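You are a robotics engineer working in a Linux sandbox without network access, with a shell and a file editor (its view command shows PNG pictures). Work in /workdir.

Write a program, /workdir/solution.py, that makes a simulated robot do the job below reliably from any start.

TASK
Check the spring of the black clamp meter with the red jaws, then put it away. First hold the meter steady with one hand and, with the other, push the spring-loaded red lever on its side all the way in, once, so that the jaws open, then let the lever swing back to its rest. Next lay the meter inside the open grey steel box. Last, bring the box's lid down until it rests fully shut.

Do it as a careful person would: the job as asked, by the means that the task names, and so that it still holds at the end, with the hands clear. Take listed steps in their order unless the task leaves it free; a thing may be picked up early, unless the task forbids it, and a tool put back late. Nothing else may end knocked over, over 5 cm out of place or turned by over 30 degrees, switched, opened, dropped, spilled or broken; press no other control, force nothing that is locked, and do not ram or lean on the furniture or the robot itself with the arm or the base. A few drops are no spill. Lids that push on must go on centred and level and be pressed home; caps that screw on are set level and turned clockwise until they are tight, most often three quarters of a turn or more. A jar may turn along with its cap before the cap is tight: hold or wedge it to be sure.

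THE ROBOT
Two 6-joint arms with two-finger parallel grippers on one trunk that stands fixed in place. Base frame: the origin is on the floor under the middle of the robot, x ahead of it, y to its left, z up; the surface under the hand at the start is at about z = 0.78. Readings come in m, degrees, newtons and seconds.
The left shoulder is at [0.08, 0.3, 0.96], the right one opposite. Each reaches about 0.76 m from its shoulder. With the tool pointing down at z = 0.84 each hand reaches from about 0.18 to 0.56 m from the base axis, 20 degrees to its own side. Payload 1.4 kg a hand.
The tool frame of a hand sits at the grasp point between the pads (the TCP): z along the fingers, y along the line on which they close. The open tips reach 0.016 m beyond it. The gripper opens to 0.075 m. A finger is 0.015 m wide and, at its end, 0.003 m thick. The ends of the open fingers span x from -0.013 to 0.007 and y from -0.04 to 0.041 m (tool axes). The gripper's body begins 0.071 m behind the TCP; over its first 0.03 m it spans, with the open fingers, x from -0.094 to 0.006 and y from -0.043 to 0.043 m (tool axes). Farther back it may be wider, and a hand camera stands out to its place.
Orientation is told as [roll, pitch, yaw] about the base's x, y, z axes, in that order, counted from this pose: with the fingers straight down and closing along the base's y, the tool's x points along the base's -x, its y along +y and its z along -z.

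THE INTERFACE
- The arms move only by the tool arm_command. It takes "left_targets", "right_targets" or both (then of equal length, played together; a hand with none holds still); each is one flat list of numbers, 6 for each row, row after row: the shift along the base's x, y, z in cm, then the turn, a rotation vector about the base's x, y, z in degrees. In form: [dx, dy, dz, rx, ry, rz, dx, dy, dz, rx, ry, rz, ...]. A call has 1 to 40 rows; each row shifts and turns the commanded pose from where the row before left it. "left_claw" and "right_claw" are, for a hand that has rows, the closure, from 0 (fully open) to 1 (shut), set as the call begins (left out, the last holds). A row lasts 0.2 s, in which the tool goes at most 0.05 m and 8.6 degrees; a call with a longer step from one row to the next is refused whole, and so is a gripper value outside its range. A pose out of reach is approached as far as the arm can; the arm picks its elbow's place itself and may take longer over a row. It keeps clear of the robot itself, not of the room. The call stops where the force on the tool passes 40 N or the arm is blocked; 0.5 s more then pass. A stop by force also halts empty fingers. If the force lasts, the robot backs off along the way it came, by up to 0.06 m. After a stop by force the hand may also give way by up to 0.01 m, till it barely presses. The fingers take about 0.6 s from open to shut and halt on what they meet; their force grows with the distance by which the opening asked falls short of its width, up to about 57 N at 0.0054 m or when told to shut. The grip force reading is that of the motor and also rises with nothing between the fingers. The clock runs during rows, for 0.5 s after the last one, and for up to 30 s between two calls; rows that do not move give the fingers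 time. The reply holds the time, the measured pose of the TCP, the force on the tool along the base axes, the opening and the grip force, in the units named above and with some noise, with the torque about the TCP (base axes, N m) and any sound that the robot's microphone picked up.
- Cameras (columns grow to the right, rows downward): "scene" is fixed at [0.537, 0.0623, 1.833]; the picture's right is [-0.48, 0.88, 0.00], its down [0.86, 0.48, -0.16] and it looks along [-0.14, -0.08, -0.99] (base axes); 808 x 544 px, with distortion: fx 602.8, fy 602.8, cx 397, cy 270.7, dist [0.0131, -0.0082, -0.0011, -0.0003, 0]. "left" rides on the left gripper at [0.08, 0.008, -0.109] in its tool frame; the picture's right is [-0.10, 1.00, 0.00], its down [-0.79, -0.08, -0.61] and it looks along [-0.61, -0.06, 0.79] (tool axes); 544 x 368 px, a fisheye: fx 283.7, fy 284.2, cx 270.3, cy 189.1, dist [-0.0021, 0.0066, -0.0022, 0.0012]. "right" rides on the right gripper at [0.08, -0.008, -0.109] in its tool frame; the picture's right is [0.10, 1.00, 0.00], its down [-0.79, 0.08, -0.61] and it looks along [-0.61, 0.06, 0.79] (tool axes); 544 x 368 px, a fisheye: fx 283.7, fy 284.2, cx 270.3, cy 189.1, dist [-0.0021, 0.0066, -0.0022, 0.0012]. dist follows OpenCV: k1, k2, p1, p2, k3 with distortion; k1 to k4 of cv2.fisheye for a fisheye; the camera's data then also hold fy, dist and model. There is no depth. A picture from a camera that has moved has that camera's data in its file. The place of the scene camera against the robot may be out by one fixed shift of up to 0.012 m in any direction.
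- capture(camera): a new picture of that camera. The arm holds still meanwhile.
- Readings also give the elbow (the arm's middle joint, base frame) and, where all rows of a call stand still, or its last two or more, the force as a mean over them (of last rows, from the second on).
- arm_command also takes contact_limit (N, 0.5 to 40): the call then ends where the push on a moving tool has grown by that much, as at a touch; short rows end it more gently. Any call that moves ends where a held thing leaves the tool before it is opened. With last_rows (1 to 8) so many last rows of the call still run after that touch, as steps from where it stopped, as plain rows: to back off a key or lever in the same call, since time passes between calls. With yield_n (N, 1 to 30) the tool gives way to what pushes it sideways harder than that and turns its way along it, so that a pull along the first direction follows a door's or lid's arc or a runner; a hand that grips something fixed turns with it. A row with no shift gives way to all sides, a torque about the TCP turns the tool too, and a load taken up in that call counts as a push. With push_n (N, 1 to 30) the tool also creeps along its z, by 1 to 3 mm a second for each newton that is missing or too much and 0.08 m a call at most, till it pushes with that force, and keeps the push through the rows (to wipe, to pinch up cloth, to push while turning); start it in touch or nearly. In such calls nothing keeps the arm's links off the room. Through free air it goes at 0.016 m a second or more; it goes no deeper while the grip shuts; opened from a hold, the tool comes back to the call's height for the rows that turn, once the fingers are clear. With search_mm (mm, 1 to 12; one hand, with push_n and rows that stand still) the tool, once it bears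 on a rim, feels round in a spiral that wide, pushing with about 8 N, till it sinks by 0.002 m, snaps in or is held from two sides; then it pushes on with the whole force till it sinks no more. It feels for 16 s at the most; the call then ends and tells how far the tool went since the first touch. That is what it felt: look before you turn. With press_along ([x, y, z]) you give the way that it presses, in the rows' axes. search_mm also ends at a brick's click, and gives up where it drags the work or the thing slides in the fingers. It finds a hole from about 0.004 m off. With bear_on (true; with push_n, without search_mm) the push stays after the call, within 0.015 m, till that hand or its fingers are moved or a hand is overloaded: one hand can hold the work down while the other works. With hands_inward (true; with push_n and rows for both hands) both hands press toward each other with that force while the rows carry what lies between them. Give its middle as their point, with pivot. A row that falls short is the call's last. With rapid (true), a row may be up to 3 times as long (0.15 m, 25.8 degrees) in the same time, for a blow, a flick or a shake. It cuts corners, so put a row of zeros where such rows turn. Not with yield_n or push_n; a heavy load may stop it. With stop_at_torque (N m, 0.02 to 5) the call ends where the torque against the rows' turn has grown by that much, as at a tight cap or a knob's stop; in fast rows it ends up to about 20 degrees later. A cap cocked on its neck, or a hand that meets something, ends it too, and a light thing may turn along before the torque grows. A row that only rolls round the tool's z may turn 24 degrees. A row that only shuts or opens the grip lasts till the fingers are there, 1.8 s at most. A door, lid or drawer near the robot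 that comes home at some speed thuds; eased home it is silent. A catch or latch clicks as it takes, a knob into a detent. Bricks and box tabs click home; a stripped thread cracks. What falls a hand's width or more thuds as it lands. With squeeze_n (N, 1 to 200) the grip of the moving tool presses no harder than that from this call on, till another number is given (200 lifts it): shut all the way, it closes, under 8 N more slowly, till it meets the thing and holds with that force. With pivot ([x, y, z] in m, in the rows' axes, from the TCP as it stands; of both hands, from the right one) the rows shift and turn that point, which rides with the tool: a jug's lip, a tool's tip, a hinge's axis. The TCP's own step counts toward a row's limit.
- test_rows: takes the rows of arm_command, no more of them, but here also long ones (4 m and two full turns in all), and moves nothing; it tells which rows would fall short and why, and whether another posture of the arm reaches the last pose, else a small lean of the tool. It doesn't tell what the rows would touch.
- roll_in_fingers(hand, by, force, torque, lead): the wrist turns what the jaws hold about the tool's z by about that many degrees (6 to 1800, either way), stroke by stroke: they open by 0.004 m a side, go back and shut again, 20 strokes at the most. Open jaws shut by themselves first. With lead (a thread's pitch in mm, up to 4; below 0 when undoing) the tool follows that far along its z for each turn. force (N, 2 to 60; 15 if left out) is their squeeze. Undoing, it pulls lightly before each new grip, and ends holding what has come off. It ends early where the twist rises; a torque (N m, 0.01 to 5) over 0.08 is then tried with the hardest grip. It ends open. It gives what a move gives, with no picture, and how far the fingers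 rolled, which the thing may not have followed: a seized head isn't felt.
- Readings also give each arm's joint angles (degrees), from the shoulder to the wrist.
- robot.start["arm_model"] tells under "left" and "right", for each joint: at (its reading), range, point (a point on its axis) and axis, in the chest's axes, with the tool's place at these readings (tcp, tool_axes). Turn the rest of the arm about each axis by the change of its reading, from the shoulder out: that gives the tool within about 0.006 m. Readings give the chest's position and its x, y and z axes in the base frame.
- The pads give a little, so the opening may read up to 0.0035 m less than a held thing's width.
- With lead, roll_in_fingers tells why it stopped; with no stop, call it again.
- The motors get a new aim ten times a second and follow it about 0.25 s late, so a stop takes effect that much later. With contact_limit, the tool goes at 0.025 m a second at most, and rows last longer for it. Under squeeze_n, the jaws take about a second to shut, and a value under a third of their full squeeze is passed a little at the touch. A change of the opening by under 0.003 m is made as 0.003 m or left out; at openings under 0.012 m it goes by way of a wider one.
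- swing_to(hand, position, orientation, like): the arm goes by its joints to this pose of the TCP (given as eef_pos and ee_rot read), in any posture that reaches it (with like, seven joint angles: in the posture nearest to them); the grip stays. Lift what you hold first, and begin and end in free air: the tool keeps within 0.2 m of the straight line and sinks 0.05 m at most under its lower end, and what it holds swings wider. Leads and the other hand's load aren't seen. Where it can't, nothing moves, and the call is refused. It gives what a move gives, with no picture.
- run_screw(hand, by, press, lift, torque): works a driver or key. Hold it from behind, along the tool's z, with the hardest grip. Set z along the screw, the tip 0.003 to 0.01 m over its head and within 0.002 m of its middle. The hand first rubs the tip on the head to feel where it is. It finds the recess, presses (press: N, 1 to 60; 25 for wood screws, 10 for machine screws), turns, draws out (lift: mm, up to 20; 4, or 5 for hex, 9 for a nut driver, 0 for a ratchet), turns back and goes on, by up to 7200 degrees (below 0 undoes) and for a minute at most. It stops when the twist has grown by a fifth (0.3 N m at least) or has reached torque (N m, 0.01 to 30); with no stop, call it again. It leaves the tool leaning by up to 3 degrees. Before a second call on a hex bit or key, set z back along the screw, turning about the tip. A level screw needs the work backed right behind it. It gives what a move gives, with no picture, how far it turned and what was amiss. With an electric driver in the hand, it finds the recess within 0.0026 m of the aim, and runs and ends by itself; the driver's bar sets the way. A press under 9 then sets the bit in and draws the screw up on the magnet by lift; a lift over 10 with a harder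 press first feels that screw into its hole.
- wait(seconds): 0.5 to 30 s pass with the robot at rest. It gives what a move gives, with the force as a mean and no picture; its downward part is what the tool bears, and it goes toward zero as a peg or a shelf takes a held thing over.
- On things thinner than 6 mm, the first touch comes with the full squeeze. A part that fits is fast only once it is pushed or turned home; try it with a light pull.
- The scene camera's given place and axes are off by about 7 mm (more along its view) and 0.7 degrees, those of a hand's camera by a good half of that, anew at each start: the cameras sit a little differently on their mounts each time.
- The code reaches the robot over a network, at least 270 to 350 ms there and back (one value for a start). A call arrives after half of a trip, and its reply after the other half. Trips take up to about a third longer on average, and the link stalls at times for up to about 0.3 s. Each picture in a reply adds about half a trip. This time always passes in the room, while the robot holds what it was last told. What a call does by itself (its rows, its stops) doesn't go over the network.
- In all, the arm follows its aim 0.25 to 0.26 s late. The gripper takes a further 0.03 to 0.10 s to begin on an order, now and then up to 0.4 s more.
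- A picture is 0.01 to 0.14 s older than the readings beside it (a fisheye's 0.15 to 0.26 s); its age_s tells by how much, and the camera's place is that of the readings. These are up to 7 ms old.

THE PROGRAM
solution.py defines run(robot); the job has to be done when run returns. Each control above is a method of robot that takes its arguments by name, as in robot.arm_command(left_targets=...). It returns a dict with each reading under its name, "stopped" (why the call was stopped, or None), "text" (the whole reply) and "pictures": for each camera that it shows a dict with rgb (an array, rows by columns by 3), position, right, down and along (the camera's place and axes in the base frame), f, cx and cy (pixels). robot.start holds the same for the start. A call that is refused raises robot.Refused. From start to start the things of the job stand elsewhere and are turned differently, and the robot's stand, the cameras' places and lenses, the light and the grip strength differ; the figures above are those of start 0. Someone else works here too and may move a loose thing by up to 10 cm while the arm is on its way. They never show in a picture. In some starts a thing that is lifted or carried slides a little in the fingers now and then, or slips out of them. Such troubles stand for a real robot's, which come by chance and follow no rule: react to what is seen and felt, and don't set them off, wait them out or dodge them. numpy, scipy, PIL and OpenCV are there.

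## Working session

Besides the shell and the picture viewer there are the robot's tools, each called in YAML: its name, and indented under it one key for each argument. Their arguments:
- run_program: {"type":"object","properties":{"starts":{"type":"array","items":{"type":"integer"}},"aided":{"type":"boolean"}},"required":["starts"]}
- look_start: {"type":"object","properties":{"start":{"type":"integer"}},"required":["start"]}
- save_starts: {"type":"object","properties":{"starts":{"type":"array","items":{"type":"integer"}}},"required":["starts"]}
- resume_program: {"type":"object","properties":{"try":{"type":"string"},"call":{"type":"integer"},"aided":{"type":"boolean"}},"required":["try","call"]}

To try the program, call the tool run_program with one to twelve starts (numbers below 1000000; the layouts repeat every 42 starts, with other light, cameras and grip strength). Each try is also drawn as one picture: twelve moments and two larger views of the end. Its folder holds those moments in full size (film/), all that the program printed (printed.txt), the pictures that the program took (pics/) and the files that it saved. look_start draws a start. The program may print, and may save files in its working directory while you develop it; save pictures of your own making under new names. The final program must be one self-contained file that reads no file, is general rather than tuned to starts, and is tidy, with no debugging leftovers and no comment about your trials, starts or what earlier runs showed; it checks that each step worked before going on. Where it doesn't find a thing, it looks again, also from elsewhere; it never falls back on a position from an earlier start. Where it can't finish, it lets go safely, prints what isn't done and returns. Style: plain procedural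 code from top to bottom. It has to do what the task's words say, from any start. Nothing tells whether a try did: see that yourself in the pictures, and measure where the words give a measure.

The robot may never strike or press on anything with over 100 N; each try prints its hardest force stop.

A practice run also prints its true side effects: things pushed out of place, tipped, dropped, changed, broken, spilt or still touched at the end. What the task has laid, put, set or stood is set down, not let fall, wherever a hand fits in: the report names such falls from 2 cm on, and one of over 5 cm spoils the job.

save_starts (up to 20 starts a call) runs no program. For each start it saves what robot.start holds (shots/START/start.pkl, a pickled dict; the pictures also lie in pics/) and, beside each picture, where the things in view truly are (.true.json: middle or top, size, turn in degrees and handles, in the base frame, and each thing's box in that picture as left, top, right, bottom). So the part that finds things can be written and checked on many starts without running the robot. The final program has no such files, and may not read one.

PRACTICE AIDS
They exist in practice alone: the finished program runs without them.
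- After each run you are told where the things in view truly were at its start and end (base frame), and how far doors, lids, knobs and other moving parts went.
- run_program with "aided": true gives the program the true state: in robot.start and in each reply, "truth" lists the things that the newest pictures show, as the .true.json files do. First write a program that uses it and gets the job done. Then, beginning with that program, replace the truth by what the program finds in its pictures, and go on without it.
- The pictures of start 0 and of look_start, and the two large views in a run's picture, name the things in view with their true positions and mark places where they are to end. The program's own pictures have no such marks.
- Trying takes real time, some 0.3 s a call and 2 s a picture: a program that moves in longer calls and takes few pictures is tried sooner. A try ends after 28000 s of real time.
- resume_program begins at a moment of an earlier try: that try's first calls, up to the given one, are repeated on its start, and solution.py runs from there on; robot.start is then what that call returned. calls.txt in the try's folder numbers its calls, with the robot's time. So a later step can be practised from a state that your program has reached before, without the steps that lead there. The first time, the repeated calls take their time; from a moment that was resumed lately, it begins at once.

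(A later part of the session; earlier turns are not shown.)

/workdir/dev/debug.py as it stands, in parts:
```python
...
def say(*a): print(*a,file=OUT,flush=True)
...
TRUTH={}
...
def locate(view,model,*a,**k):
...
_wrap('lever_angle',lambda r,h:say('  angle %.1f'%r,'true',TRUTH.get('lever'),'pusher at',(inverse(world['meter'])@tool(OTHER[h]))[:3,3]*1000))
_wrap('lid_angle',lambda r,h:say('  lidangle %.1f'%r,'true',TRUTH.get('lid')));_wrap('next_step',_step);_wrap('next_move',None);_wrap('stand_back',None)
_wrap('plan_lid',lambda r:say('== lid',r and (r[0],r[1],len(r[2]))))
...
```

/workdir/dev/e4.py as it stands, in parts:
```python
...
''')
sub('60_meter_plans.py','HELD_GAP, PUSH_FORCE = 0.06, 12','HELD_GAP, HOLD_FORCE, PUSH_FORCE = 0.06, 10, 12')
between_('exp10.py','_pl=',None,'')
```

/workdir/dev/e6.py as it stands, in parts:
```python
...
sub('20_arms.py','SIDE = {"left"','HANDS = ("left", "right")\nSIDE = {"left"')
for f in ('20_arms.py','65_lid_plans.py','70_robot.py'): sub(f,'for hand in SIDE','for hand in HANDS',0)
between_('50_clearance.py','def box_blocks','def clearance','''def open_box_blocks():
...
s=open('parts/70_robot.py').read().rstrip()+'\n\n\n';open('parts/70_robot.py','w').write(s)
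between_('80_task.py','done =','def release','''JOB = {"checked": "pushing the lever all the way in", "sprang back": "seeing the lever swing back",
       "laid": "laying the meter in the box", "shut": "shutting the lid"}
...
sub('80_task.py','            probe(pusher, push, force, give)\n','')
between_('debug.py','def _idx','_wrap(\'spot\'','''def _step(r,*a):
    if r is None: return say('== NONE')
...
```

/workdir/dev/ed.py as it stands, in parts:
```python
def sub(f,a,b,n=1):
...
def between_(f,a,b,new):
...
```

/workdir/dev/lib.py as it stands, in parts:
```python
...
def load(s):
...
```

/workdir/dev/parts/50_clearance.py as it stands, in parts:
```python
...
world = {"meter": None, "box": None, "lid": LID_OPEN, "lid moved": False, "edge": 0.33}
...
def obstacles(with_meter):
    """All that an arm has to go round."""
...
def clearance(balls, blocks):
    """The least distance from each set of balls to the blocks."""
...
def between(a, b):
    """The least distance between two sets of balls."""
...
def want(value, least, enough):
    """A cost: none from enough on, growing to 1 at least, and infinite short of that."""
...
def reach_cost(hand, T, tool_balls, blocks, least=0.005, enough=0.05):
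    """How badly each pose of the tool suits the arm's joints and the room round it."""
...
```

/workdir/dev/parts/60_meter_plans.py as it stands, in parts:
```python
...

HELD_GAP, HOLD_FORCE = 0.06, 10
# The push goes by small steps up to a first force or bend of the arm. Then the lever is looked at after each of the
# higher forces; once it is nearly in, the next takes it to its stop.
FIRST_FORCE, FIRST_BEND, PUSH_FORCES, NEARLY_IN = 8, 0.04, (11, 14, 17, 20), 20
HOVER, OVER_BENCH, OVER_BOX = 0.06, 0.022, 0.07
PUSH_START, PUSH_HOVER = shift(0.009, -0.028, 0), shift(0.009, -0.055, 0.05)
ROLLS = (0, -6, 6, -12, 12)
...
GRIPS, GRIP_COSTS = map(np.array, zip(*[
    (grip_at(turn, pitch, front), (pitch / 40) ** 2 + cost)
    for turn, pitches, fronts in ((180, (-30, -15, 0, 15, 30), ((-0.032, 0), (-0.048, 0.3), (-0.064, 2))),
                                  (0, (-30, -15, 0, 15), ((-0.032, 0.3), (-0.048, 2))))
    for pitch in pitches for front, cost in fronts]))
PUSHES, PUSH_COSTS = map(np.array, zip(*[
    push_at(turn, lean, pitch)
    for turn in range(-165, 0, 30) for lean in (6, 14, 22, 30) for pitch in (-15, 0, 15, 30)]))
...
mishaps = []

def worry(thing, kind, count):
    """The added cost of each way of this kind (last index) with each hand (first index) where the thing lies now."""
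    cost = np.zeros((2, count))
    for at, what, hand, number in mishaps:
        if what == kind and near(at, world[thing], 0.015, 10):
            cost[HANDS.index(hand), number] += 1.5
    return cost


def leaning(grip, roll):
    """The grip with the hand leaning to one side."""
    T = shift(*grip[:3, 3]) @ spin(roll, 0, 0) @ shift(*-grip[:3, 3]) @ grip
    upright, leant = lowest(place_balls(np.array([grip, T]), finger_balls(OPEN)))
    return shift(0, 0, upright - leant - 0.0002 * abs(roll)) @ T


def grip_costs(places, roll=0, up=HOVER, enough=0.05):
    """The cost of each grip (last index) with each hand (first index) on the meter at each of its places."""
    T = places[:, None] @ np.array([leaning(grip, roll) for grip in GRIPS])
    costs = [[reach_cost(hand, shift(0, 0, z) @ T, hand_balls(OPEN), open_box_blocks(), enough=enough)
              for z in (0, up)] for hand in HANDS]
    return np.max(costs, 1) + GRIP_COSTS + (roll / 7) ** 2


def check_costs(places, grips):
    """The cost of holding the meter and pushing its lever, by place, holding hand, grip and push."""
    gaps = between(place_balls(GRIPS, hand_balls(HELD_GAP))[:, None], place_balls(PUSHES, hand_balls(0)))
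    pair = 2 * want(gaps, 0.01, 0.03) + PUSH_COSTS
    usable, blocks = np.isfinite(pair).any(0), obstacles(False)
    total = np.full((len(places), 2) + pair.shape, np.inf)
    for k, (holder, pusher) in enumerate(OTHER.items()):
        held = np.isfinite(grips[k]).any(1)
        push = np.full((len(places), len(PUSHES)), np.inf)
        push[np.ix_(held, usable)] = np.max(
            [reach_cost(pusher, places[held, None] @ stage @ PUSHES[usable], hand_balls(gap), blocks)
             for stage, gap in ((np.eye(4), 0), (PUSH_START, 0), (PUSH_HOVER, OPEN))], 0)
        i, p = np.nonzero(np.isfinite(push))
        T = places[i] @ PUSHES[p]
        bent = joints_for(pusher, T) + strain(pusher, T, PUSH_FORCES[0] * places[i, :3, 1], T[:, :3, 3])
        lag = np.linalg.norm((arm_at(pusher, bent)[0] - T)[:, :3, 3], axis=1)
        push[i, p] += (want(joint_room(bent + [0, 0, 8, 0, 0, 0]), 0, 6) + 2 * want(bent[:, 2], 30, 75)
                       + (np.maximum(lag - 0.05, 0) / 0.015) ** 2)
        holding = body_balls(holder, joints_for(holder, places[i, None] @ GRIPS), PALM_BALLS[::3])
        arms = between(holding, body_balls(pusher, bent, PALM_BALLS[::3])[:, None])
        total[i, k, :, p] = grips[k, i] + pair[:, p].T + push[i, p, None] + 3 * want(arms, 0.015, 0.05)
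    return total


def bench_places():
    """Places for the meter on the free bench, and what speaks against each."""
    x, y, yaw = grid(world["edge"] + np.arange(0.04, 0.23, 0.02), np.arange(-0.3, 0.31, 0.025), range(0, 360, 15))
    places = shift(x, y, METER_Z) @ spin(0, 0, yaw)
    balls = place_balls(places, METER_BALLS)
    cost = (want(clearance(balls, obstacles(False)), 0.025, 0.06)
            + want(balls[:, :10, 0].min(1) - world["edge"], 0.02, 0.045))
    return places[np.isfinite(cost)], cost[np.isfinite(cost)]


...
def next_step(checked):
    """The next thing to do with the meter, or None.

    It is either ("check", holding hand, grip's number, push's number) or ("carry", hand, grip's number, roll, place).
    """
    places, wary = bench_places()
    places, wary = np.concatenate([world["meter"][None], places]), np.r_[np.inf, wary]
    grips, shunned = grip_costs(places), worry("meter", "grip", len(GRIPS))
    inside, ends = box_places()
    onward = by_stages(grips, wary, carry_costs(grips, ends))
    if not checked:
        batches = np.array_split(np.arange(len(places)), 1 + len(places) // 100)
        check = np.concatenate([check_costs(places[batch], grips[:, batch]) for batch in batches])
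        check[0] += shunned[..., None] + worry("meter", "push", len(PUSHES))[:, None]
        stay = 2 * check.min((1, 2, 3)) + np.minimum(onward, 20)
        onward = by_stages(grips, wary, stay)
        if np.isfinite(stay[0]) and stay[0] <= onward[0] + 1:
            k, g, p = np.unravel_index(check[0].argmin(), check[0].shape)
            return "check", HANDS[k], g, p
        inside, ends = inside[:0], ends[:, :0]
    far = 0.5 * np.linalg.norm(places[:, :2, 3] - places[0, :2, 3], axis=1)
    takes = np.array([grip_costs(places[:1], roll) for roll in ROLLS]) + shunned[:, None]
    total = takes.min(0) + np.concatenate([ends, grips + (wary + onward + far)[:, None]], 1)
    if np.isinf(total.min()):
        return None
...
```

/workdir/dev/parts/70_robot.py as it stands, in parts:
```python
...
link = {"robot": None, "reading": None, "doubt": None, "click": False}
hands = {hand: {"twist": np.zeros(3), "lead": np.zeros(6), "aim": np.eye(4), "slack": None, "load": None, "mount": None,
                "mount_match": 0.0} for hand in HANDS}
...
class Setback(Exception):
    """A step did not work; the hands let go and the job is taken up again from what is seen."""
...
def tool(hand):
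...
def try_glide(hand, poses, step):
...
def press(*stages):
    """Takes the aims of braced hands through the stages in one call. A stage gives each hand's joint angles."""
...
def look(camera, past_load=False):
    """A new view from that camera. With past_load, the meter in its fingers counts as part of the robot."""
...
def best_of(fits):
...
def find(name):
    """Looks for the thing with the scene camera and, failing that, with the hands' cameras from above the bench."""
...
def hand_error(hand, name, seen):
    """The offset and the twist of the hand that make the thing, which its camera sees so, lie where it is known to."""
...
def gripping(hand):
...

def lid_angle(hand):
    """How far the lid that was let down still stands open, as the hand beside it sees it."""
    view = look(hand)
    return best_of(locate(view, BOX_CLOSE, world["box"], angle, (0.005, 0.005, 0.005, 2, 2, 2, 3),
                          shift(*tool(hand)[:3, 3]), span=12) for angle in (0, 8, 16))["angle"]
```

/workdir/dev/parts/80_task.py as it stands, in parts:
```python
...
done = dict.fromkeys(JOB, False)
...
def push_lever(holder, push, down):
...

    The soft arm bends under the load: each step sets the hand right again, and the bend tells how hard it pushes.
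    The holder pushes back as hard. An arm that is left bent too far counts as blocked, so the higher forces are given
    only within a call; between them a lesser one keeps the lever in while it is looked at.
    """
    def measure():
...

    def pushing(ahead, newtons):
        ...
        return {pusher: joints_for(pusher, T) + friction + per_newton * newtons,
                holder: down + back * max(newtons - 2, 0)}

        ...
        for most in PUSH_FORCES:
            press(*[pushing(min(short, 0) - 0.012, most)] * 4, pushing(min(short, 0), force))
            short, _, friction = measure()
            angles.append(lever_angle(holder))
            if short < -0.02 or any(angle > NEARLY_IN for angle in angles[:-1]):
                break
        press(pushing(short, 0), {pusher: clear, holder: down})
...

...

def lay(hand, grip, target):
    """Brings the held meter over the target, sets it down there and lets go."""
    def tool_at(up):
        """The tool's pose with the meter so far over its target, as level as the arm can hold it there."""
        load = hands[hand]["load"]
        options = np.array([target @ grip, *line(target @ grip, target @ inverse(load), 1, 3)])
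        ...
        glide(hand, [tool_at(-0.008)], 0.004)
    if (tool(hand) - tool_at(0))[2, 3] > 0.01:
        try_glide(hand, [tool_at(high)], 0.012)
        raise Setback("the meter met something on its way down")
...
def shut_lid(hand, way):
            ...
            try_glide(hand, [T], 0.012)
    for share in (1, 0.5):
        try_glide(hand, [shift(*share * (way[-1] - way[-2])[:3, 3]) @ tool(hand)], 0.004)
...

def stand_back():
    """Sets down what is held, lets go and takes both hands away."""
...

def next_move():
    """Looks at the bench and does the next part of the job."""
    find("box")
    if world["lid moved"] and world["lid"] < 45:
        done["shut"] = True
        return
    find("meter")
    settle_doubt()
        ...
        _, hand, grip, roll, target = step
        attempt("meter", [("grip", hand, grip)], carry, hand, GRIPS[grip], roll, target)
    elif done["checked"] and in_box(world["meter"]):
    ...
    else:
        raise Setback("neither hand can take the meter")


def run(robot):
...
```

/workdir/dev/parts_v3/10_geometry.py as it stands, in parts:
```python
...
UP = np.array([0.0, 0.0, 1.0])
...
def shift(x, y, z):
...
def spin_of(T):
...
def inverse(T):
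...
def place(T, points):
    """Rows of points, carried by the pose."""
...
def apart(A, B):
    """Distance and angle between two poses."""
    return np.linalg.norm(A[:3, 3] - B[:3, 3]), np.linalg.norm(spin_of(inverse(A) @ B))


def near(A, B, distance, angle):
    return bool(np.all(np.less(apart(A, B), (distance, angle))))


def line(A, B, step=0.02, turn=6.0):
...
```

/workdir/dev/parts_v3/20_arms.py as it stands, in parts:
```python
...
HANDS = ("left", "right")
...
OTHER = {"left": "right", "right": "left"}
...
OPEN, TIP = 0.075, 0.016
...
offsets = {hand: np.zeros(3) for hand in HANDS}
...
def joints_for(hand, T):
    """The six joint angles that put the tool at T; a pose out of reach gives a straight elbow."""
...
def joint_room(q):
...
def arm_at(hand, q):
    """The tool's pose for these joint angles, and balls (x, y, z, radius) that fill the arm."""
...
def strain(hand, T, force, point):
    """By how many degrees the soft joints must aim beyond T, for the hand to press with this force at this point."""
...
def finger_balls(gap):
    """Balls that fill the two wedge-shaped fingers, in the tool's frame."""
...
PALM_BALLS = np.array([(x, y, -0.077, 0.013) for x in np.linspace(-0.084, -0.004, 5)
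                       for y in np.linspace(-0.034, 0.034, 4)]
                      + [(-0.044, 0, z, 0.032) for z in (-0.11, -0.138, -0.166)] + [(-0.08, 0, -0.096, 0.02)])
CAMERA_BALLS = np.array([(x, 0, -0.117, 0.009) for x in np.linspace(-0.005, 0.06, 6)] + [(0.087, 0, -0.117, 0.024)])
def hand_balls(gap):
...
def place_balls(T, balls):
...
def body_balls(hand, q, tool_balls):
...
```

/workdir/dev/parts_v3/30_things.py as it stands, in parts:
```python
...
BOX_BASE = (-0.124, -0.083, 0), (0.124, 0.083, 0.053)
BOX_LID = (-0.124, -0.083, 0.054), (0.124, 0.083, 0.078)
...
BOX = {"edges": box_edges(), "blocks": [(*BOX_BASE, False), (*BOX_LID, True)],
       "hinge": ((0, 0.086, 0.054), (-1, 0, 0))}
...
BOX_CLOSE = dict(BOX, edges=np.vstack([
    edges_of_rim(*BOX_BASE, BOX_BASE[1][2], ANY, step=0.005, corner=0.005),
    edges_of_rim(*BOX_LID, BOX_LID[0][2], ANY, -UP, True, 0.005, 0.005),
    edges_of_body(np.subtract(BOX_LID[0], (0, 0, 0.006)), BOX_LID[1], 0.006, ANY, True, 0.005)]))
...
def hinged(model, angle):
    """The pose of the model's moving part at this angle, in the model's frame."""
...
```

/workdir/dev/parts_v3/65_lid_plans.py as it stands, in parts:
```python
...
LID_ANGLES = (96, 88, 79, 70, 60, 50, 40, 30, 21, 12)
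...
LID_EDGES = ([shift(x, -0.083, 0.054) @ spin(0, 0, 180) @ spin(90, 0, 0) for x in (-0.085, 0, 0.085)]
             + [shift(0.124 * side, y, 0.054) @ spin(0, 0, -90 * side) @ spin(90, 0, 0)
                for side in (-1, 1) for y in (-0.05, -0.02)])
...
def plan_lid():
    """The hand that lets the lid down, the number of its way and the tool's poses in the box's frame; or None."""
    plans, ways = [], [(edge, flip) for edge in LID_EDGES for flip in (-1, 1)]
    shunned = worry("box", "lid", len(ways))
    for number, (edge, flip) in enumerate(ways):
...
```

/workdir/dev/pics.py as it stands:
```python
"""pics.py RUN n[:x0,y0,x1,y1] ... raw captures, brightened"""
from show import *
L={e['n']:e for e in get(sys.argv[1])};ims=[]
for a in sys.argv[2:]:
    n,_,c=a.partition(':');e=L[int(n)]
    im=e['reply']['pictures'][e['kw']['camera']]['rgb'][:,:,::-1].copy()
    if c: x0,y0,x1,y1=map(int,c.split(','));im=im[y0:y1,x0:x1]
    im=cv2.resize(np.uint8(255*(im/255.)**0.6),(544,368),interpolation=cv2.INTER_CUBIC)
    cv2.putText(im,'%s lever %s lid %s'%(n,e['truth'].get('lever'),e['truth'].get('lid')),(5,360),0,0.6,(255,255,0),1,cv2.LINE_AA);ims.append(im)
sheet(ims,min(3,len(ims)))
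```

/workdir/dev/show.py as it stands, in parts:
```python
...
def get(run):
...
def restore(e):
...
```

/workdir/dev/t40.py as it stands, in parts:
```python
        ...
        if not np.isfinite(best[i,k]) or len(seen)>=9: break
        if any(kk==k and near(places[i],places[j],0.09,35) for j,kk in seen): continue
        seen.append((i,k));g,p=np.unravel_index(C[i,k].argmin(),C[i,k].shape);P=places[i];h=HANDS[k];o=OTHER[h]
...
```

```bash
cd /workdir/dev; rm -rf parts_v4; cp -r parts parts_v4; cat > e8.py <<'EOF'
from ed import *
# push: each call ends at its peak
sub('80_task.py','''    The holder pushes back as hard. An arm that is left bent too far counts as blocked, so the higher forces are given
    only within a call; between them a lesser one keeps the lever in while it is looked at.
''','''    The holder pushes back against it.
''')
sub('80_task.py','max(newtons - 2, 0)','max(newtons - BENCH_FRICTION, 0)')
sub('80_task.py','''            press(*[pushing(min(short, 0) - 0.012, most)] * 4, pushing(min(short, 0), force))
''','''            press(*[pushing(min(short, 0) - 0.012, most)] * 3)
''')
sub('80_task.py','''            if short < -0.02 or any(angle > NEARLY_IN for angle in angles[:-1]):
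''','''            if short < -0.02 or angles[-1] > FULLY_IN or any(angle > NEARLY_IN for angle in angles[:-1]):
''')
sub('60_meter_plans.py','HELD_GAP, HOLD_FORCE = 0.06, 10','HELD_GAP, HOLD_FORCE, BENCH_FRICTION = 0.06, 10, 4')
sub('60_meter_plans.py','FIRST_FORCE, FIRST_BEND, PUSH_FORCES, NEARLY_IN = 8, 0.04, (11, 14, 17, 20), 20','FIRST_FORCE, FIRST_BEND, PUSH_FORCES = 8, 0.04, (11, 14, 17, 20)\nNEARLY_IN, FULLY_IN = 20, 23')
between_('60_meter_plans.py','def worry(','def leaning(','''def worry(places, kind, count):
    """The added cost of each way of this kind (last index) with each hand (first index) at each of the places."""
    cost = np.zeros((2, len(places), count))
    for at, what, hand, number in mishaps:
        if what == kind:
            cost[HANDS.index(hand), alike(places, at, 0.035, 20), number] += 1.5
    return cost


''')
sub('10_geometry.py','''def near(A, B, distance, angle):
    return bool(np.all(np.less(apart(A, B), (distance, angle))))
''','''def near(A, B, distance, angle):
    distances, angles = apart(A, B)
    return (distances < distance) & (angles < angle)
''')
sub('10_geometry.py','''    return np.linalg.norm(A[:3, 3] - B[:3, 3]), np.linalg.norm(spin_of(inverse(A) @ B))
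''','''    return np.linalg.norm((A - B)[..., :3, 3], axis=-1), np.linalg.norm(spin_of(inverse(A) @ B), axis=-1)
''')
sub('60_meter_plans.py','alike(places','near(places')
sub('60_meter_plans.py','''    return np.max(costs, 1) + GRIP_COSTS + (roll / 7) ** 2
''','''    return np.max(costs, 1) + GRIP_COSTS + (roll / 7) ** 2 + worry(places, "grip", len(GRIPS))
''')
between_('60_meter_plans.py','def check_costs(','def bench_places(','''def arms_apart(hand, q, other_q):
    """The least distance from either arm to the other arm and its hand."""
    tool_balls = np.vstack([PALM_BALLS[::3], CAMERA_BALLS[-1:]])
    a, b, n = body_balls(hand, q, tool_balls), body_balls(OTHER[hand], other_q, tool_balls), len(tool_balls)
    return np.minimum(between(a[..., n:, :], b), between(a[..., :n, :], b[..., n:, :]))


def check_costs(places, grips):
    """The cost of holding the meter and pushing its lever, by place, holding hand, grip and push.

    The arms must have room both where they are and where they aim while they press.
    """
    gaps = between(place_balls(GRIPS, hand_balls(HELD_GAP))[:, None], place_balls(PUSHES, hand_balls(0)))
    pair = 2 * want(gaps, 0.01, 0.03) + PUSH_COSTS
    usable, blocks, way = np.isfinite(pair).any(0), obstacles(False), places[:, :3, 1]
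    total, shunned = np.full((len(places), 2) + pair.shape, np.inf), worry(places, "push", len(PUSHES))
    for k, (holder, pusher) in enumerate(OTHER.items()):
        held = np.isfinite(grips[k]).any(1)
        push = np.full((len(places), len(PUSHES)), np.inf)
        push[np.ix_(held, usable)] = np.max(
            [reach_cost(pusher, places[held, None] @ stage @ PUSHES[usable], hand_balls(gap), blocks)
             for stage, gap in ((np.eye(4), 0), (PUSH_START, 0), (PUSH_HOVER, OPEN))], 0)
        i, p = np.nonzero(np.isfinite(push))
        T = places[i] @ PUSHES[p]
        q, per_newton = joints_for(pusher, T), strain(pusher, T, way[i], T[:, :3, 3])
        bent = q + PUSH_FORCES[0] * per_newton
        lag = apart(arm_at(pusher, bent)[0], T)[0]
        push[i, p] += (want(joint_room(bent + [0, 0, 8, 0, 0, 0]), 0, 6) + 2 * want(bent[:, 2], 30, 75)
                       + (np.maximum(lag - 0.05, 0) / 0.015) ** 2 + shunned[k, i, p])
        cost = grips[k, i] + pair[:, p].T + push[i, p, None]
        j, g = np.nonzero(np.isfinite(cost))
        T = places[i[j]] @ GRIPS[g]
        holding = joints_for(holder, T)
        back = strain(holder, T, -HOLD_FORCE * UP - (PUSH_FORCES[0] - BENCH_FRICTION) * way[i[j]], T[:, :3, 3])
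        standing = arms_apart(holder, holding, q[j])
        aiming = arms_apart(holder, holding + back, (q + PUSH_FORCES[1] * per_newton)[j])
        total[i[j], k, g, p[j]] = cost[j, g] + 3 * want(standing, 0.015, 0.05) + 3 * want(aiming, 0.005, 0.03)
    return total


''')
sub('60_meter_plans.py','''    places, wary = np.concatenate([world["meter"][None], places]), np.r_[np.inf, wary]
    grips, shunned = grip_costs(places), worry("meter", "grip", len(GRIPS))
''','''    elsewhere = ~near(places, world["meter"], 0.02, 10)
    places, wary = np.concatenate([world["meter"][None], places[elsewhere]]), np.r_[np.inf, wary[elsewhere]]
    grips = grip_costs(places)
''')
sub('60_meter_plans.py','''        check[0] += shunned[..., None] + worry("meter", "push", len(PUSHES))[:, None]
''','')
sub('60_meter_plans.py',' for roll in ROLLS]) + shunned[:, None]',' for roll in ROLLS])')
sub('65_lid_plans.py','worry("box", "lid", len(ways))','worry(world["box"][None], "lid", len(ways))[:, 0]')
# lay
sub('80_task.py','''    if (tool(hand) - tool_at(0))[2, 3] > 0.01:
''','''    if (tool(hand) - tool_at(0))[2, 3] > (0.01 if boxed else 0.025):
''')
sub('80_task.py','''    try:
        lay(hand, grip, target)
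    except Setback:
        if gripping(hand):
''','''    try:
        lay(hand, GRIPS[grip], target)
    except Setback:
        if gripping(hand):
            mishaps.append((target, "grip", hand, grip))
''')
sub('80_task.py','leaning(grip, roll)\n    take','leaning(GRIPS[grip], roll)\n    take')
sub('80_task.py','carry, hand, GRIPS[grip], roll, target)','carry, hand, grip, roll, target)')
EOF
python e8.py; grep -n "near(" parts/*.py | cut -c1-170; time python t11.py 17 28 31 38 24 3
```

```text
parts/10_geometry.py:72:def near(A, B, distance, angle):
parts/40_vision.py:203:        if len(poses) < 6 and not any(near(found, other, 0.04, 25) for other in poses):
parts/60_meter_plans.py:53:            cost[HANDS.index(hand), near(places, at, 0.035, 20), number] += 1.5
parts/60_meter_plans.py:151:    elsewhere = ~near(places, world["meter"], 0.02, 10)
parts/70_robot.py:110:        if not near(read_tool(hand), as_read(hand, T), within, 500 * within):
parts/70_robot.py:159:    if not near(tool(hand), T, 0.06, 20):
parts/70_robot.py:302:        if near(world[name], before, 0.006, 3):
parts/80_task.py:17:    if not near(tool(hand), T, 0.012, 10):
parts/80_task.py:162:    if not near(tool(hand), way[1], 0.02, 12):
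17 e0.45 M(0.54 -0.23 -170) B(0.58 0.14 29) r g0~0 (0.51 -0.22 89 0) | r g17~0 (0.55 -0.12 -45 0) | check l g16 p59 | l g16~0 BOX(0.00 0.00 0 0) 6s
28 e0.40 M(0.53 -0.11 -10) B(0.61 0.13 109) r g17~6 (0.50 -0.10 15 0) | check l g13 p33 | l g15~-12 BOX(0.00 -0.02 180 8) 5s
31 e0.45 M(0.52 -0.16 -51) B(0.56 0.17 -114) check l g16 p59 | r g6~0 (0.55 -0.10 -45 0) | l g15~0 BOX(0.00 0.00 170 0) 3s
38 e0.35 M(0.47 -0.29 -84) B(0.53 -0.00 -179) r g3~0 (0.47 -0.30 75 0) | r g15~0 (0.45 0.20 45 0) | l g19~0 (0.41 0.20 -105 0) | check l g10 p39 | l g17~0 BOX(0.02 0.00 180 0) 11s
24 e0.40 M(0.49 -0.19 -103) B(0.54 0.25 174) r g6~0 (0.50 -0.20 89 0) | r g19~0 (0.50 -0.05 15 0) | check l g13 p33 | l g15~0 BOX(0.00 0.00 180 0) 11s
3 e0.40 M(0.54 -0.21 -119) B(0.53 0.06 -50) r g0~0 (0.44 -0.22 165 0) | check r g7 p27 | r g3~0 (0.48 -0.17 -59 0) | l g15~0 BOX(0.00 0.00 0 0) 4s
real	0m40.698s
user	0m32.947s
sys	0m7.918s
```

```bash
cd /workdir/dev; cat t42.py; cat show.py | head -50; cat lib.py
```

```text
from show import *
for run in sorted(glob.glob('/workdir/runs/02[23]*')+glob.glob('/workdir/runs/034*')):
    L=pickle.load(open(run+'/log.pkl','rb'))
    for i,e in enumerate(L):
        if e['name']=='capture' and e['kw']['camera']!='scene' and pickle.loads(e['world'])['lid moved']:
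            print(run[-11:],e['n'],e['truth']['lid'],'click' in L[i-1]['reply']['text'],['%.0f: %.2f/%d mv%d s%d'%(f['angle'],f['match'],f['points'],f['moving'],f['score']) for k,c,f in e['fits'] if k=='box'])
        if e['name']=='capture' and e['kw']['camera']=='scene' and pickle.loads(e['world'])['lid moved']:
            print('      scene',e['truth']['lid'],['%.0f: %.2f/%d mv%d s%d'%(f['angle'],f['match'],f['points'],f['moving'],f['score']) for k,c,f in e['fits'] if k=='box'][:4])
"""show.py run [n n n...] : captures of a run with best fits"""
from lib import *
import sys
def get(run):
    d=glob.glob(f'/workdir/runs/{run}*')[0]
    L=pickle.load(open(d+'/log.pkl','rb'))
    for e in L:
        for p in e['reply'].get('pictures',{}).values():
            if p['rgb'].ndim<3: p['rgb']=cv2.imdecode(p['rgb'],1)
    return L
def restore(e):
    world.clear();world.update(pickle.loads(e['world']));hands.update(pickle.loads(e['hands']));link['reading']=e['reading'];offsets.update(e['shift'])
    class R:
        def capture(s,camera): return e['reply']
    link['robot']=R()
    return look(e['kw']['camera'])
if __name__=='__main__':
    L=get(sys.argv[1]);ns=[int(a) for a in sys.argv[2:]];ims=[]
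    for e in L:
        if e['name']!='capture' or (ns and e['n'] not in ns): continue
        v=restore(e);items=[];txt=''
        for name in ('meter','box'):
            F=[f for f in e.get('fits',[]) if f[0]==name]
            if F:
                _,v['camera'],f=max(F,key=lambda f:f[2]['score']);items.append((BOX_CLOSE if name=='box' and e['kw']['camera']!='scene' else MODELS[name][0],f['pose'],f['angle'],(0,255,0) if name=='meter' else (0,255,255)));txt+=' %s %.2f/%d'%(name,f['match'],f['points'])
        im=draw(v,items,1,os.environ.get('MASK','0')=='1')
        if im.shape[0]!=368: im=cv2.resize(im,(544,368),interpolation=cv2.INTER_AREA)
        cv2.putText(im,'%d %s'%(e['n'],e['kw']['camera'])+txt,(5,360),0,0.55,(255,255,0),1,cv2.LINE_AA);ims.append(im)
    sheet(ims,min(len(ims),4 if len(ims)>9 else 3))
import glob,os,pickle,json,warnings,time
warnings.simplefilter('ignore')
for f in sorted(glob.glob('/workdir/dev/parts/*.py')): exec(compile(open(f).read(),f,'exec'))
np.set_printoptions(precision=4,suppress=True,linewidth=170)
STARTS=sorted(int(d) for d in os.listdir('/workdir/shots') if os.path.exists(f'/workdir/shots/{d}/start.pkl'))
def load(s):
    st=pickle.load(open(f'/workdir/shots/{s}/start.pkl','rb'))
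    T=json.load(open(f'/workdir/shots/{s}/pics/000_scene.true.json'))['things']
    return (st,)+true_poses(T)
def true_poses(T):
    m=[t for t in T if t['name']=='clamp meter'];b=[t for t in T if t['name']=='cash box' and 'centre' in t]
    return (shift(*m[0]['centre'])@spin(0,0,m[0]['yaw']) if m else None),(shift(*b[0]['centre'][:2],TABLE)@spin(0,0,b[0]['yaw']) if b else None)
def d_tool(r,h): return pose(Rotation.from_euler('xyz',r[h+'_ee_rot'],degrees=True).as_matrix(),r[h+'_eef_pos'])@DOWN
def d_cam(p): return pose(Rotation.from_matrix(np.array([p['right'],p['down'],p['along']]).T).as_matrix(),p['position'])
def d_view(r,pic,cam,cov=True):
    B=[]
    for h in SIDE:
        q=np.delete(r[h+'_joint angles'],2);g=r[h+'_finger_gap']
        if h==cam:
            if cov: B.append(place_balls(d_tool(r,h),np.vstack([finger_balls(g),PALM_BALLS]))+[0,0,0,0.004])
        else: B.append(body_balls(h,q,hand_balls(g))+[0,0,0,0.012])
    return make_view(pic,d_cam(pic),np.vstack(B))
def draw(view,items,sc=1,mask=True):
    im=view['rgb'][:,:,::-1].copy()
    if mask: im[view['reach']<FAR]=im[view['reach']<FAR]*0.7+np.array([60,0,0])
    im=cv2.resize(im,None,fx=sc,fy=sc,interpolation=cv2.INTER_CUBIC)
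    for model,T,a,col in items:
        p,mv,c,n,_=outline(view,model,T,a)
        for u,v in project(view,place(inverse(view['camera'])@T,posed(model,p,mv,a))):
            cv2.circle(im,(int((u+.5)*sc*8-4),int((v+.5)*sc*8-4)),8,col,-1,cv2.LINE_AA,3)
    return im
def sheet(ims,cols,path='/workdir/view/c1.png'):
    ims=list(ims)
    while len(ims)%cols: ims.append(np.zeros_like(ims[0]))
    cv2.imwrite(path,np.vstack([np.hstack(ims[i:i+cols]) for i in range(0,len(ims),cols)]))
def err(A,B): return np.round(np.r_[(A[:3,3]-B[:3,3])*1000,spin_of(A@inverse(B))],1)
def d_mount(r,pic,h):
    v=make_view(pic,d_cam(pic),np.zeros((0,4)));tool=d_tool(r,h);m=fingers_model(r[h+'_finger_gap'])
    g=locate(v,m,tool,0,(.003,.003,.006,.2,.2,.2,.1),v['camera'],8)
    return inverse(g['pose'])@v['camera'],g['match']
def d_hview(r,pic,h,mount):
    B=[]
    for k in SIDE:
        q=np.delete(r[k+'_joint angles'],2);g=r[k+'_finger_gap']
        if k==h: B.append(place_balls(d_tool(r,k),np.vstack([finger_balls(g),PALM_BALLS]))+[0,0,0,0.002])
        else: B.append(body_balls(k,q,hand_balls(g))+[0,0,0,0.012])
    return make_view(pic,d_tool(r,h)@mount,np.vstack(B))
```

```bash
cd /workdir/dev; cat > e9.py <<'EOF'
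from ed import *
between_('70_robot.py','def lid_angle(',None,'''def lid_angle(hand):
    """How far the lid that was let down still stands open, as the hand beside it sees it.

    The look also tells how the hand stands to the box now.
    """
    view = look(hand)
    found = best_of(locate(view, BOX_CLOSE, world["box"], angle, (0.008, 0.008, 0.008, 2, 2, 2, 3),
                           shift(*tool(hand)[:3, 3]), span=12) for angle in (0, 8, 16))
    if found["match"] > 0.6:
        offsets[hand] = hand_error(hand, "box", found["pose"])[0]
    return found["angle"]


''')
between_('80_task.py','''    for share in (1, 0.5):''','def stand_back(','''    lid_angle(hand)
    try_glide(hand, [way[-2]], 0.006)
    for share in (1, 0.5):
        try_glide(hand, [shift(*share * (way[-1] - way[-2])[:3, 3]) @ tool(hand)], 0.004)
        if link["click"] or lid_angle(hand) < 2.5:
            done["shut"], world["lid"] = True, 0
            break


''')
sub('80_task.py','''    """Looks at the bench and does the next part of the job."""
    find("box")
    if world["lid moved"] and world["lid"] < 45:
        done["shut"] = True
        return
''','''    """Looks at the bench and does the next part of the job. Tells whether there was any to do."""
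    find("box")
    if world["lid moved"] and world["lid"] < 45:
        done["shut"] |= link["click"]
        return False
''')
sub('80_task.py','''        raise Setback("neither hand can take the meter")
''','''        raise Setback("neither hand can take the meter")
    return True
''')
sub('80_task.py','''            next_move()
        except (Setback, robot.Refused) as trouble:
            print("Setback:", trouble)
        stand_back()
        if done["shut"]:
            break
''','''            if not next_move():
                break
        except (Setback, robot.Refused) as trouble:
            print("Setback:", trouble)
        stand_back()
''')
sub('debug.py',"say('  lidangle %.1f'%r,'true',TRUTH.get('lid'))","say('  lidangle %.1f'%r,'true',TRUTH.get('lid'),'offset',1000*offsets[h])")
EOF
python e9.py; cat > t47.py <<'EOF'
from show import *
np.set_printoptions(precision=1,suppress=True,linewidth=220)
for run in sorted(glob.glob('/workdir/runs/03[46]*')):
    L=get(run.split('/')[-1]+'/..'*0) if False else pickle.load(open(run+'/log.pkl','rb'))
    for i,e in enumerate(L):
        if e['name']=='capture' and e['kw']['camera']!='scene' and pickle.loads(e['world'])['lid moved']:
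            for p in e['reply']['pictures'].values(): p['rgb']=cv2.imdecode(p['rgb'],1)
            restore(e);h=e['kw']['camera'];o=offsets[h].copy();a=lid_angle(h)
            print(run[-11:],e['n'],e['truth']['lid'],'%.1f'%a,1000*(offsets[h]-o),hands[h]['twist'])
EOF
python t47.py; python build.py debug.py
```

```text
/034_start0 150 -0.0 0.4 [-0.5  4.1 -6.5] [ 1.5  1.1 -0.5]
034_start22 146 -0.0 0.9 [-0.2  2.6 -4.5] [ 0.7 -4.2 -1.2]
034_start24 187 -0.0 -0.5 [0. 0. 0.] [ 2.3 -0.7 -3.3]
034_start28 165 -0.0 -2.6 [0. 0. 0.] [ 6.   3.9 -1.8]
036_start17 173 -0.0 -0.6 [-0.5 -6.3  8.1] [1.9 0.6 0.2]
036_start24 123 -0.0 -0.5 [3.7 6.8 3.4] [ 2.2 -0.7 -3.3]
036_start28 181 -0.0 0.2 [ 0.  -7.9  0.8] [ 2.8  4.9 -2.7]
/036_start3 157 -0.0 -0.5 [ 0.1 -2.2  1.1] [0.1 0.2 1.9]
036_start31 128 4.3 6.7 [ 0.3 -0.   6.3] [-10.7  -0.3  -0.5]
036_start31 130 2.7 5.0 [3.  0.2 8.3] [-10.7  -0.3  -0.5]
```

```bash
cd /workdir/dev; python pics.py 036_start31 123 128 130; ls ../runs/036_start31/film; sed -n 1,3p ../runs/036_start31/calls.txt; grep -n "^12[5-9]\|^13[01]" ../runs/036_start31/calls.txt | cut -c1-150
```

```text
00_0s.png
01_13s.png
02_36s.png
03_61s.png
04_83s.png
05_107s.png
06_121s.png
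07_148s.png
08_174s.png
09_219s.png
10_233s.png
11_264s.png
1 0.3 s capture
2 7.3 s arm_command
3 12.0 s arm_command
125:125 238.3 s arm_command
126:126 242.9 s arm_command
127:127 246.8 s arm_command
128:128 247.2 s capture
129:129 250.4 s arm_command
130:130 250.7 s capture
131:131 254.1 s arm_command
```

View /workdir/view/c1.png

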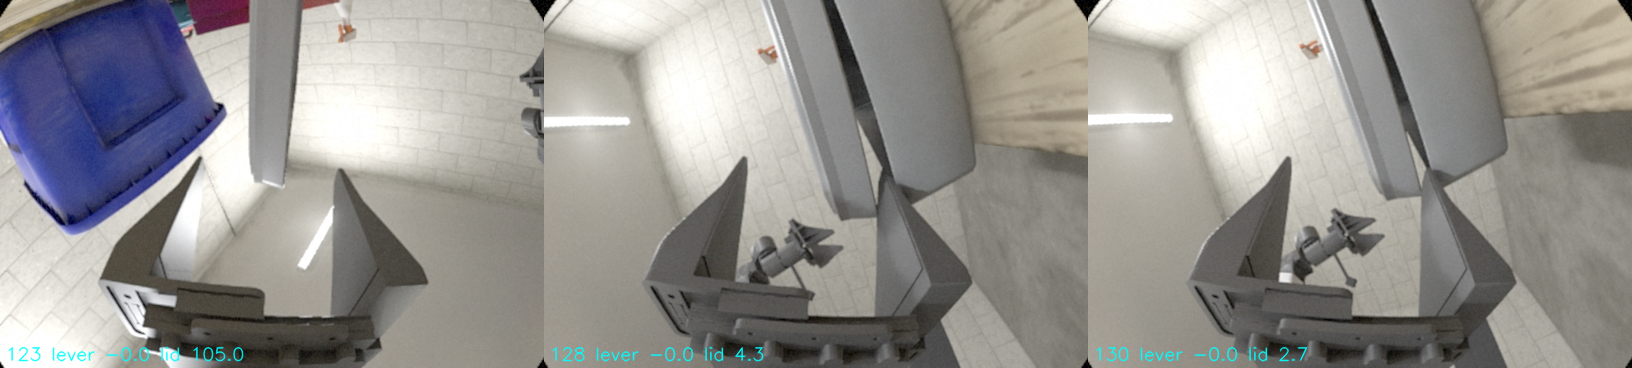

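```bash
cd /workdir/dev; cat > t48.py <<'EOF'
from show import *
np.set_printoptions(precision=1,suppress=True,linewidth=220)
for run in sorted(glob.glob('/workdir/runs/036*')):
    L=pickle.load(open(run+'/log.pkl','rb'))
    E=[e for e in L if pickle.loads(e['world'])['lid moved']]
    if not E: continue
    e=L[E[0]['n']-9];world.update(pickle.loads(e['world']));hands.update(pickle.loads(e['hands']));offsets.update(e['shift'])
    h,n,way=plan_lid();edge=LID_EDGES[n//2];flip=(-1,1)[n%2]
    ang=LID_ANGLES[len(way)-3]
    rel=inverse(hinged(BOX,ang)@edge)@way[-2]
    f=finger_balls(OPEN);low=f[f[:,1]*flip<0]
    print(run[-11:],h,n,'end',ang,'z axis in edge frame',rel[:3,2]*10,'pad normal',rel[:3,1]*flip*10,'tip',1000*place(rel,[(0,-flip*OPEN/2,TIP)])[0])
    for s in np.linspace(0,1.5,7):
        T=shift(*s*(way[-1]-way[-2])[:3,3])@way[-2];b=place_balls(T,low)
        a=[a for a in np.arange(0,20,0.5) if clearance(b,[(hinged(BOX,a),*BOX_LID)])>0][0]
        print('   s %.2f lid %.1f'%(s,a),'base gap %.1f'%(1000*clearance(b,[(np.eye(4),*BOX_BASE)])),'tip',1000*place(T,[(0,-flip*OPEN/2,TIP)])[0])
EOF
python t48.py
```

```text
036_start17 right 7 end 12 z axis in edge frame [ 2.6 -2.   9.4] pad normal [0.  9.8 2.1] tip [10.1 -5.4 25.7]
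   s 0.00 lid 12.0 base gap 18.5 tip [-98.3 -38.2  74.9]
   s 0.25 lid 11.0 base gap 18.5 tip [-110.8  -38.2   74.9]
   s 0.50 lid 10.0 base gap 18.6 tip [-123.3  -38.2   74.9]
   s 0.75 lid 0.0 base gap 23.3 tip [-135.8  -38.2   74.9]
   s 1.00 lid 0.0 base gap 31.3 tip [-148.3  -38.2   74.9]
   s 1.25 lid 0.0 base gap 41.5 tip [-160.8  -38.2   74.9]
   s 1.50 lid 0.0 base gap 52.6 tip [-173.3  -38.2   74.9]
036_start24 left 4 end 12 z axis in edge frame [ 5.  -3.5  7.9] pad normal [0.  9.1 4.1] tip [ 11.4 -10.4  23.5]
   s 0.00 lid 12.0 base gap 17.5 tip [ 73.6 -58.5  74.1]
   s 0.25 lid 10.5 base gap 20.1 tip [ 73.6 -70.7  76.7]
   s 0.50 lid 8.5 base gap 22.7 tip [ 73.6 -82.9  79.3]
   s 0.75 lid 0.0 base gap 27.8 tip [ 73.6 -95.1  81.9]
   s 1.00 lid 0.0 base gap 36.5 tip [  73.6 -107.4   84.5]
   s 1.25 lid 0.0 base gap 46.9 tip [  73.6 -119.6   87.1]
   s 1.50 lid 0.0 base gap 58.1 tip [  73.6 -131.8   89.7]
036_start28 left 10 end 12 z axis in edge frame [-0.  -2.1  9.8] pad normal [0.  9.8 2.1] tip [-3.  -7.4 39.1]
   s 0.00 lid 12.0 base gap 15.4 tip [ 84.9 -45.6  74.4]
   s 0.25 lid 11.5 base gap 17.2 tip [ 97.4 -45.6  74.4]
   s 0.50 lid 10.5 base gap 17.4 tip [109.9 -45.6  74.4]
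   s 0.75 lid 9.5 base gap 17.6 tip [122.4 -45.6  74.4]
   s 1.00 lid 0.0 base gap 21.4 tip [134.9 -45.6  74.4]
   s 1.25 lid 0.0 base gap 30.1 tip [147.4 -45.6  74.4]
   s 1.50 lid 0.0 base gap 40.7 tip [159.9 -45.6  74.4]
/036_start3 left 7 end 12 z axis in edge frame [-2.6 -3.9  8.8] pad normal [0.  9.1 4.1] tip [ -4.3 -11.3  25.4]
   s 0.00 lid 12.0 base gap 15.1 tip [-98.6 -53.6  72.1]
   s 0.25 lid 10.0 base gap 15.1 tip [-111.1  -53.6   72.1]
   s 0.50 lid 7.5 base gap 15.1 tip [-123.6  -53.6   72.1]
   s 0.75 lid 0.0 base gap 19.4 tip [-136.1  -53.6   72.1]
   s 1.00 lid 0.0 base gap 28.7 tip [-148.6  -53.6   72.1]
   s 1.25 lid 0.0 base gap 39.7 tip [-161.1  -53.6   72.1]
   s 1.50 lid 0.0 base gap 51.4 tip [-173.6  -53.6   72.1]
036_start31 right 10 end 12 z axis in edge frame [-0.  -2.1  9.8] pad normal [-2.1  9.6  2. ] tip [ -2.9 -10.4  27.3]
   s 0.00 lid 12.0 base gap 13.8 tip [ 96.7 -46.3  71.5]
   s 0.25 lid 11.0 base gap 13.8 tip [109.2 -46.3  71.5]
   s 0.50 lid 8.5 base gap 13.8 tip [121.7 -46.3  71.5]
   s 0.75 lid 0.0 base gap 18.1 tip [134.2 -46.3  71.5]
   s 1.00 lid 0.0 base gap 27.6 tip [146.7 -46.3  71.5]
   s 1.25 lid 0.0 base gap 38.8 tip [159.2 -46.3  71.5]
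   s 1.50 lid 0.0 base gap 50.5 tip [171.7 -46.3  71.5]
```

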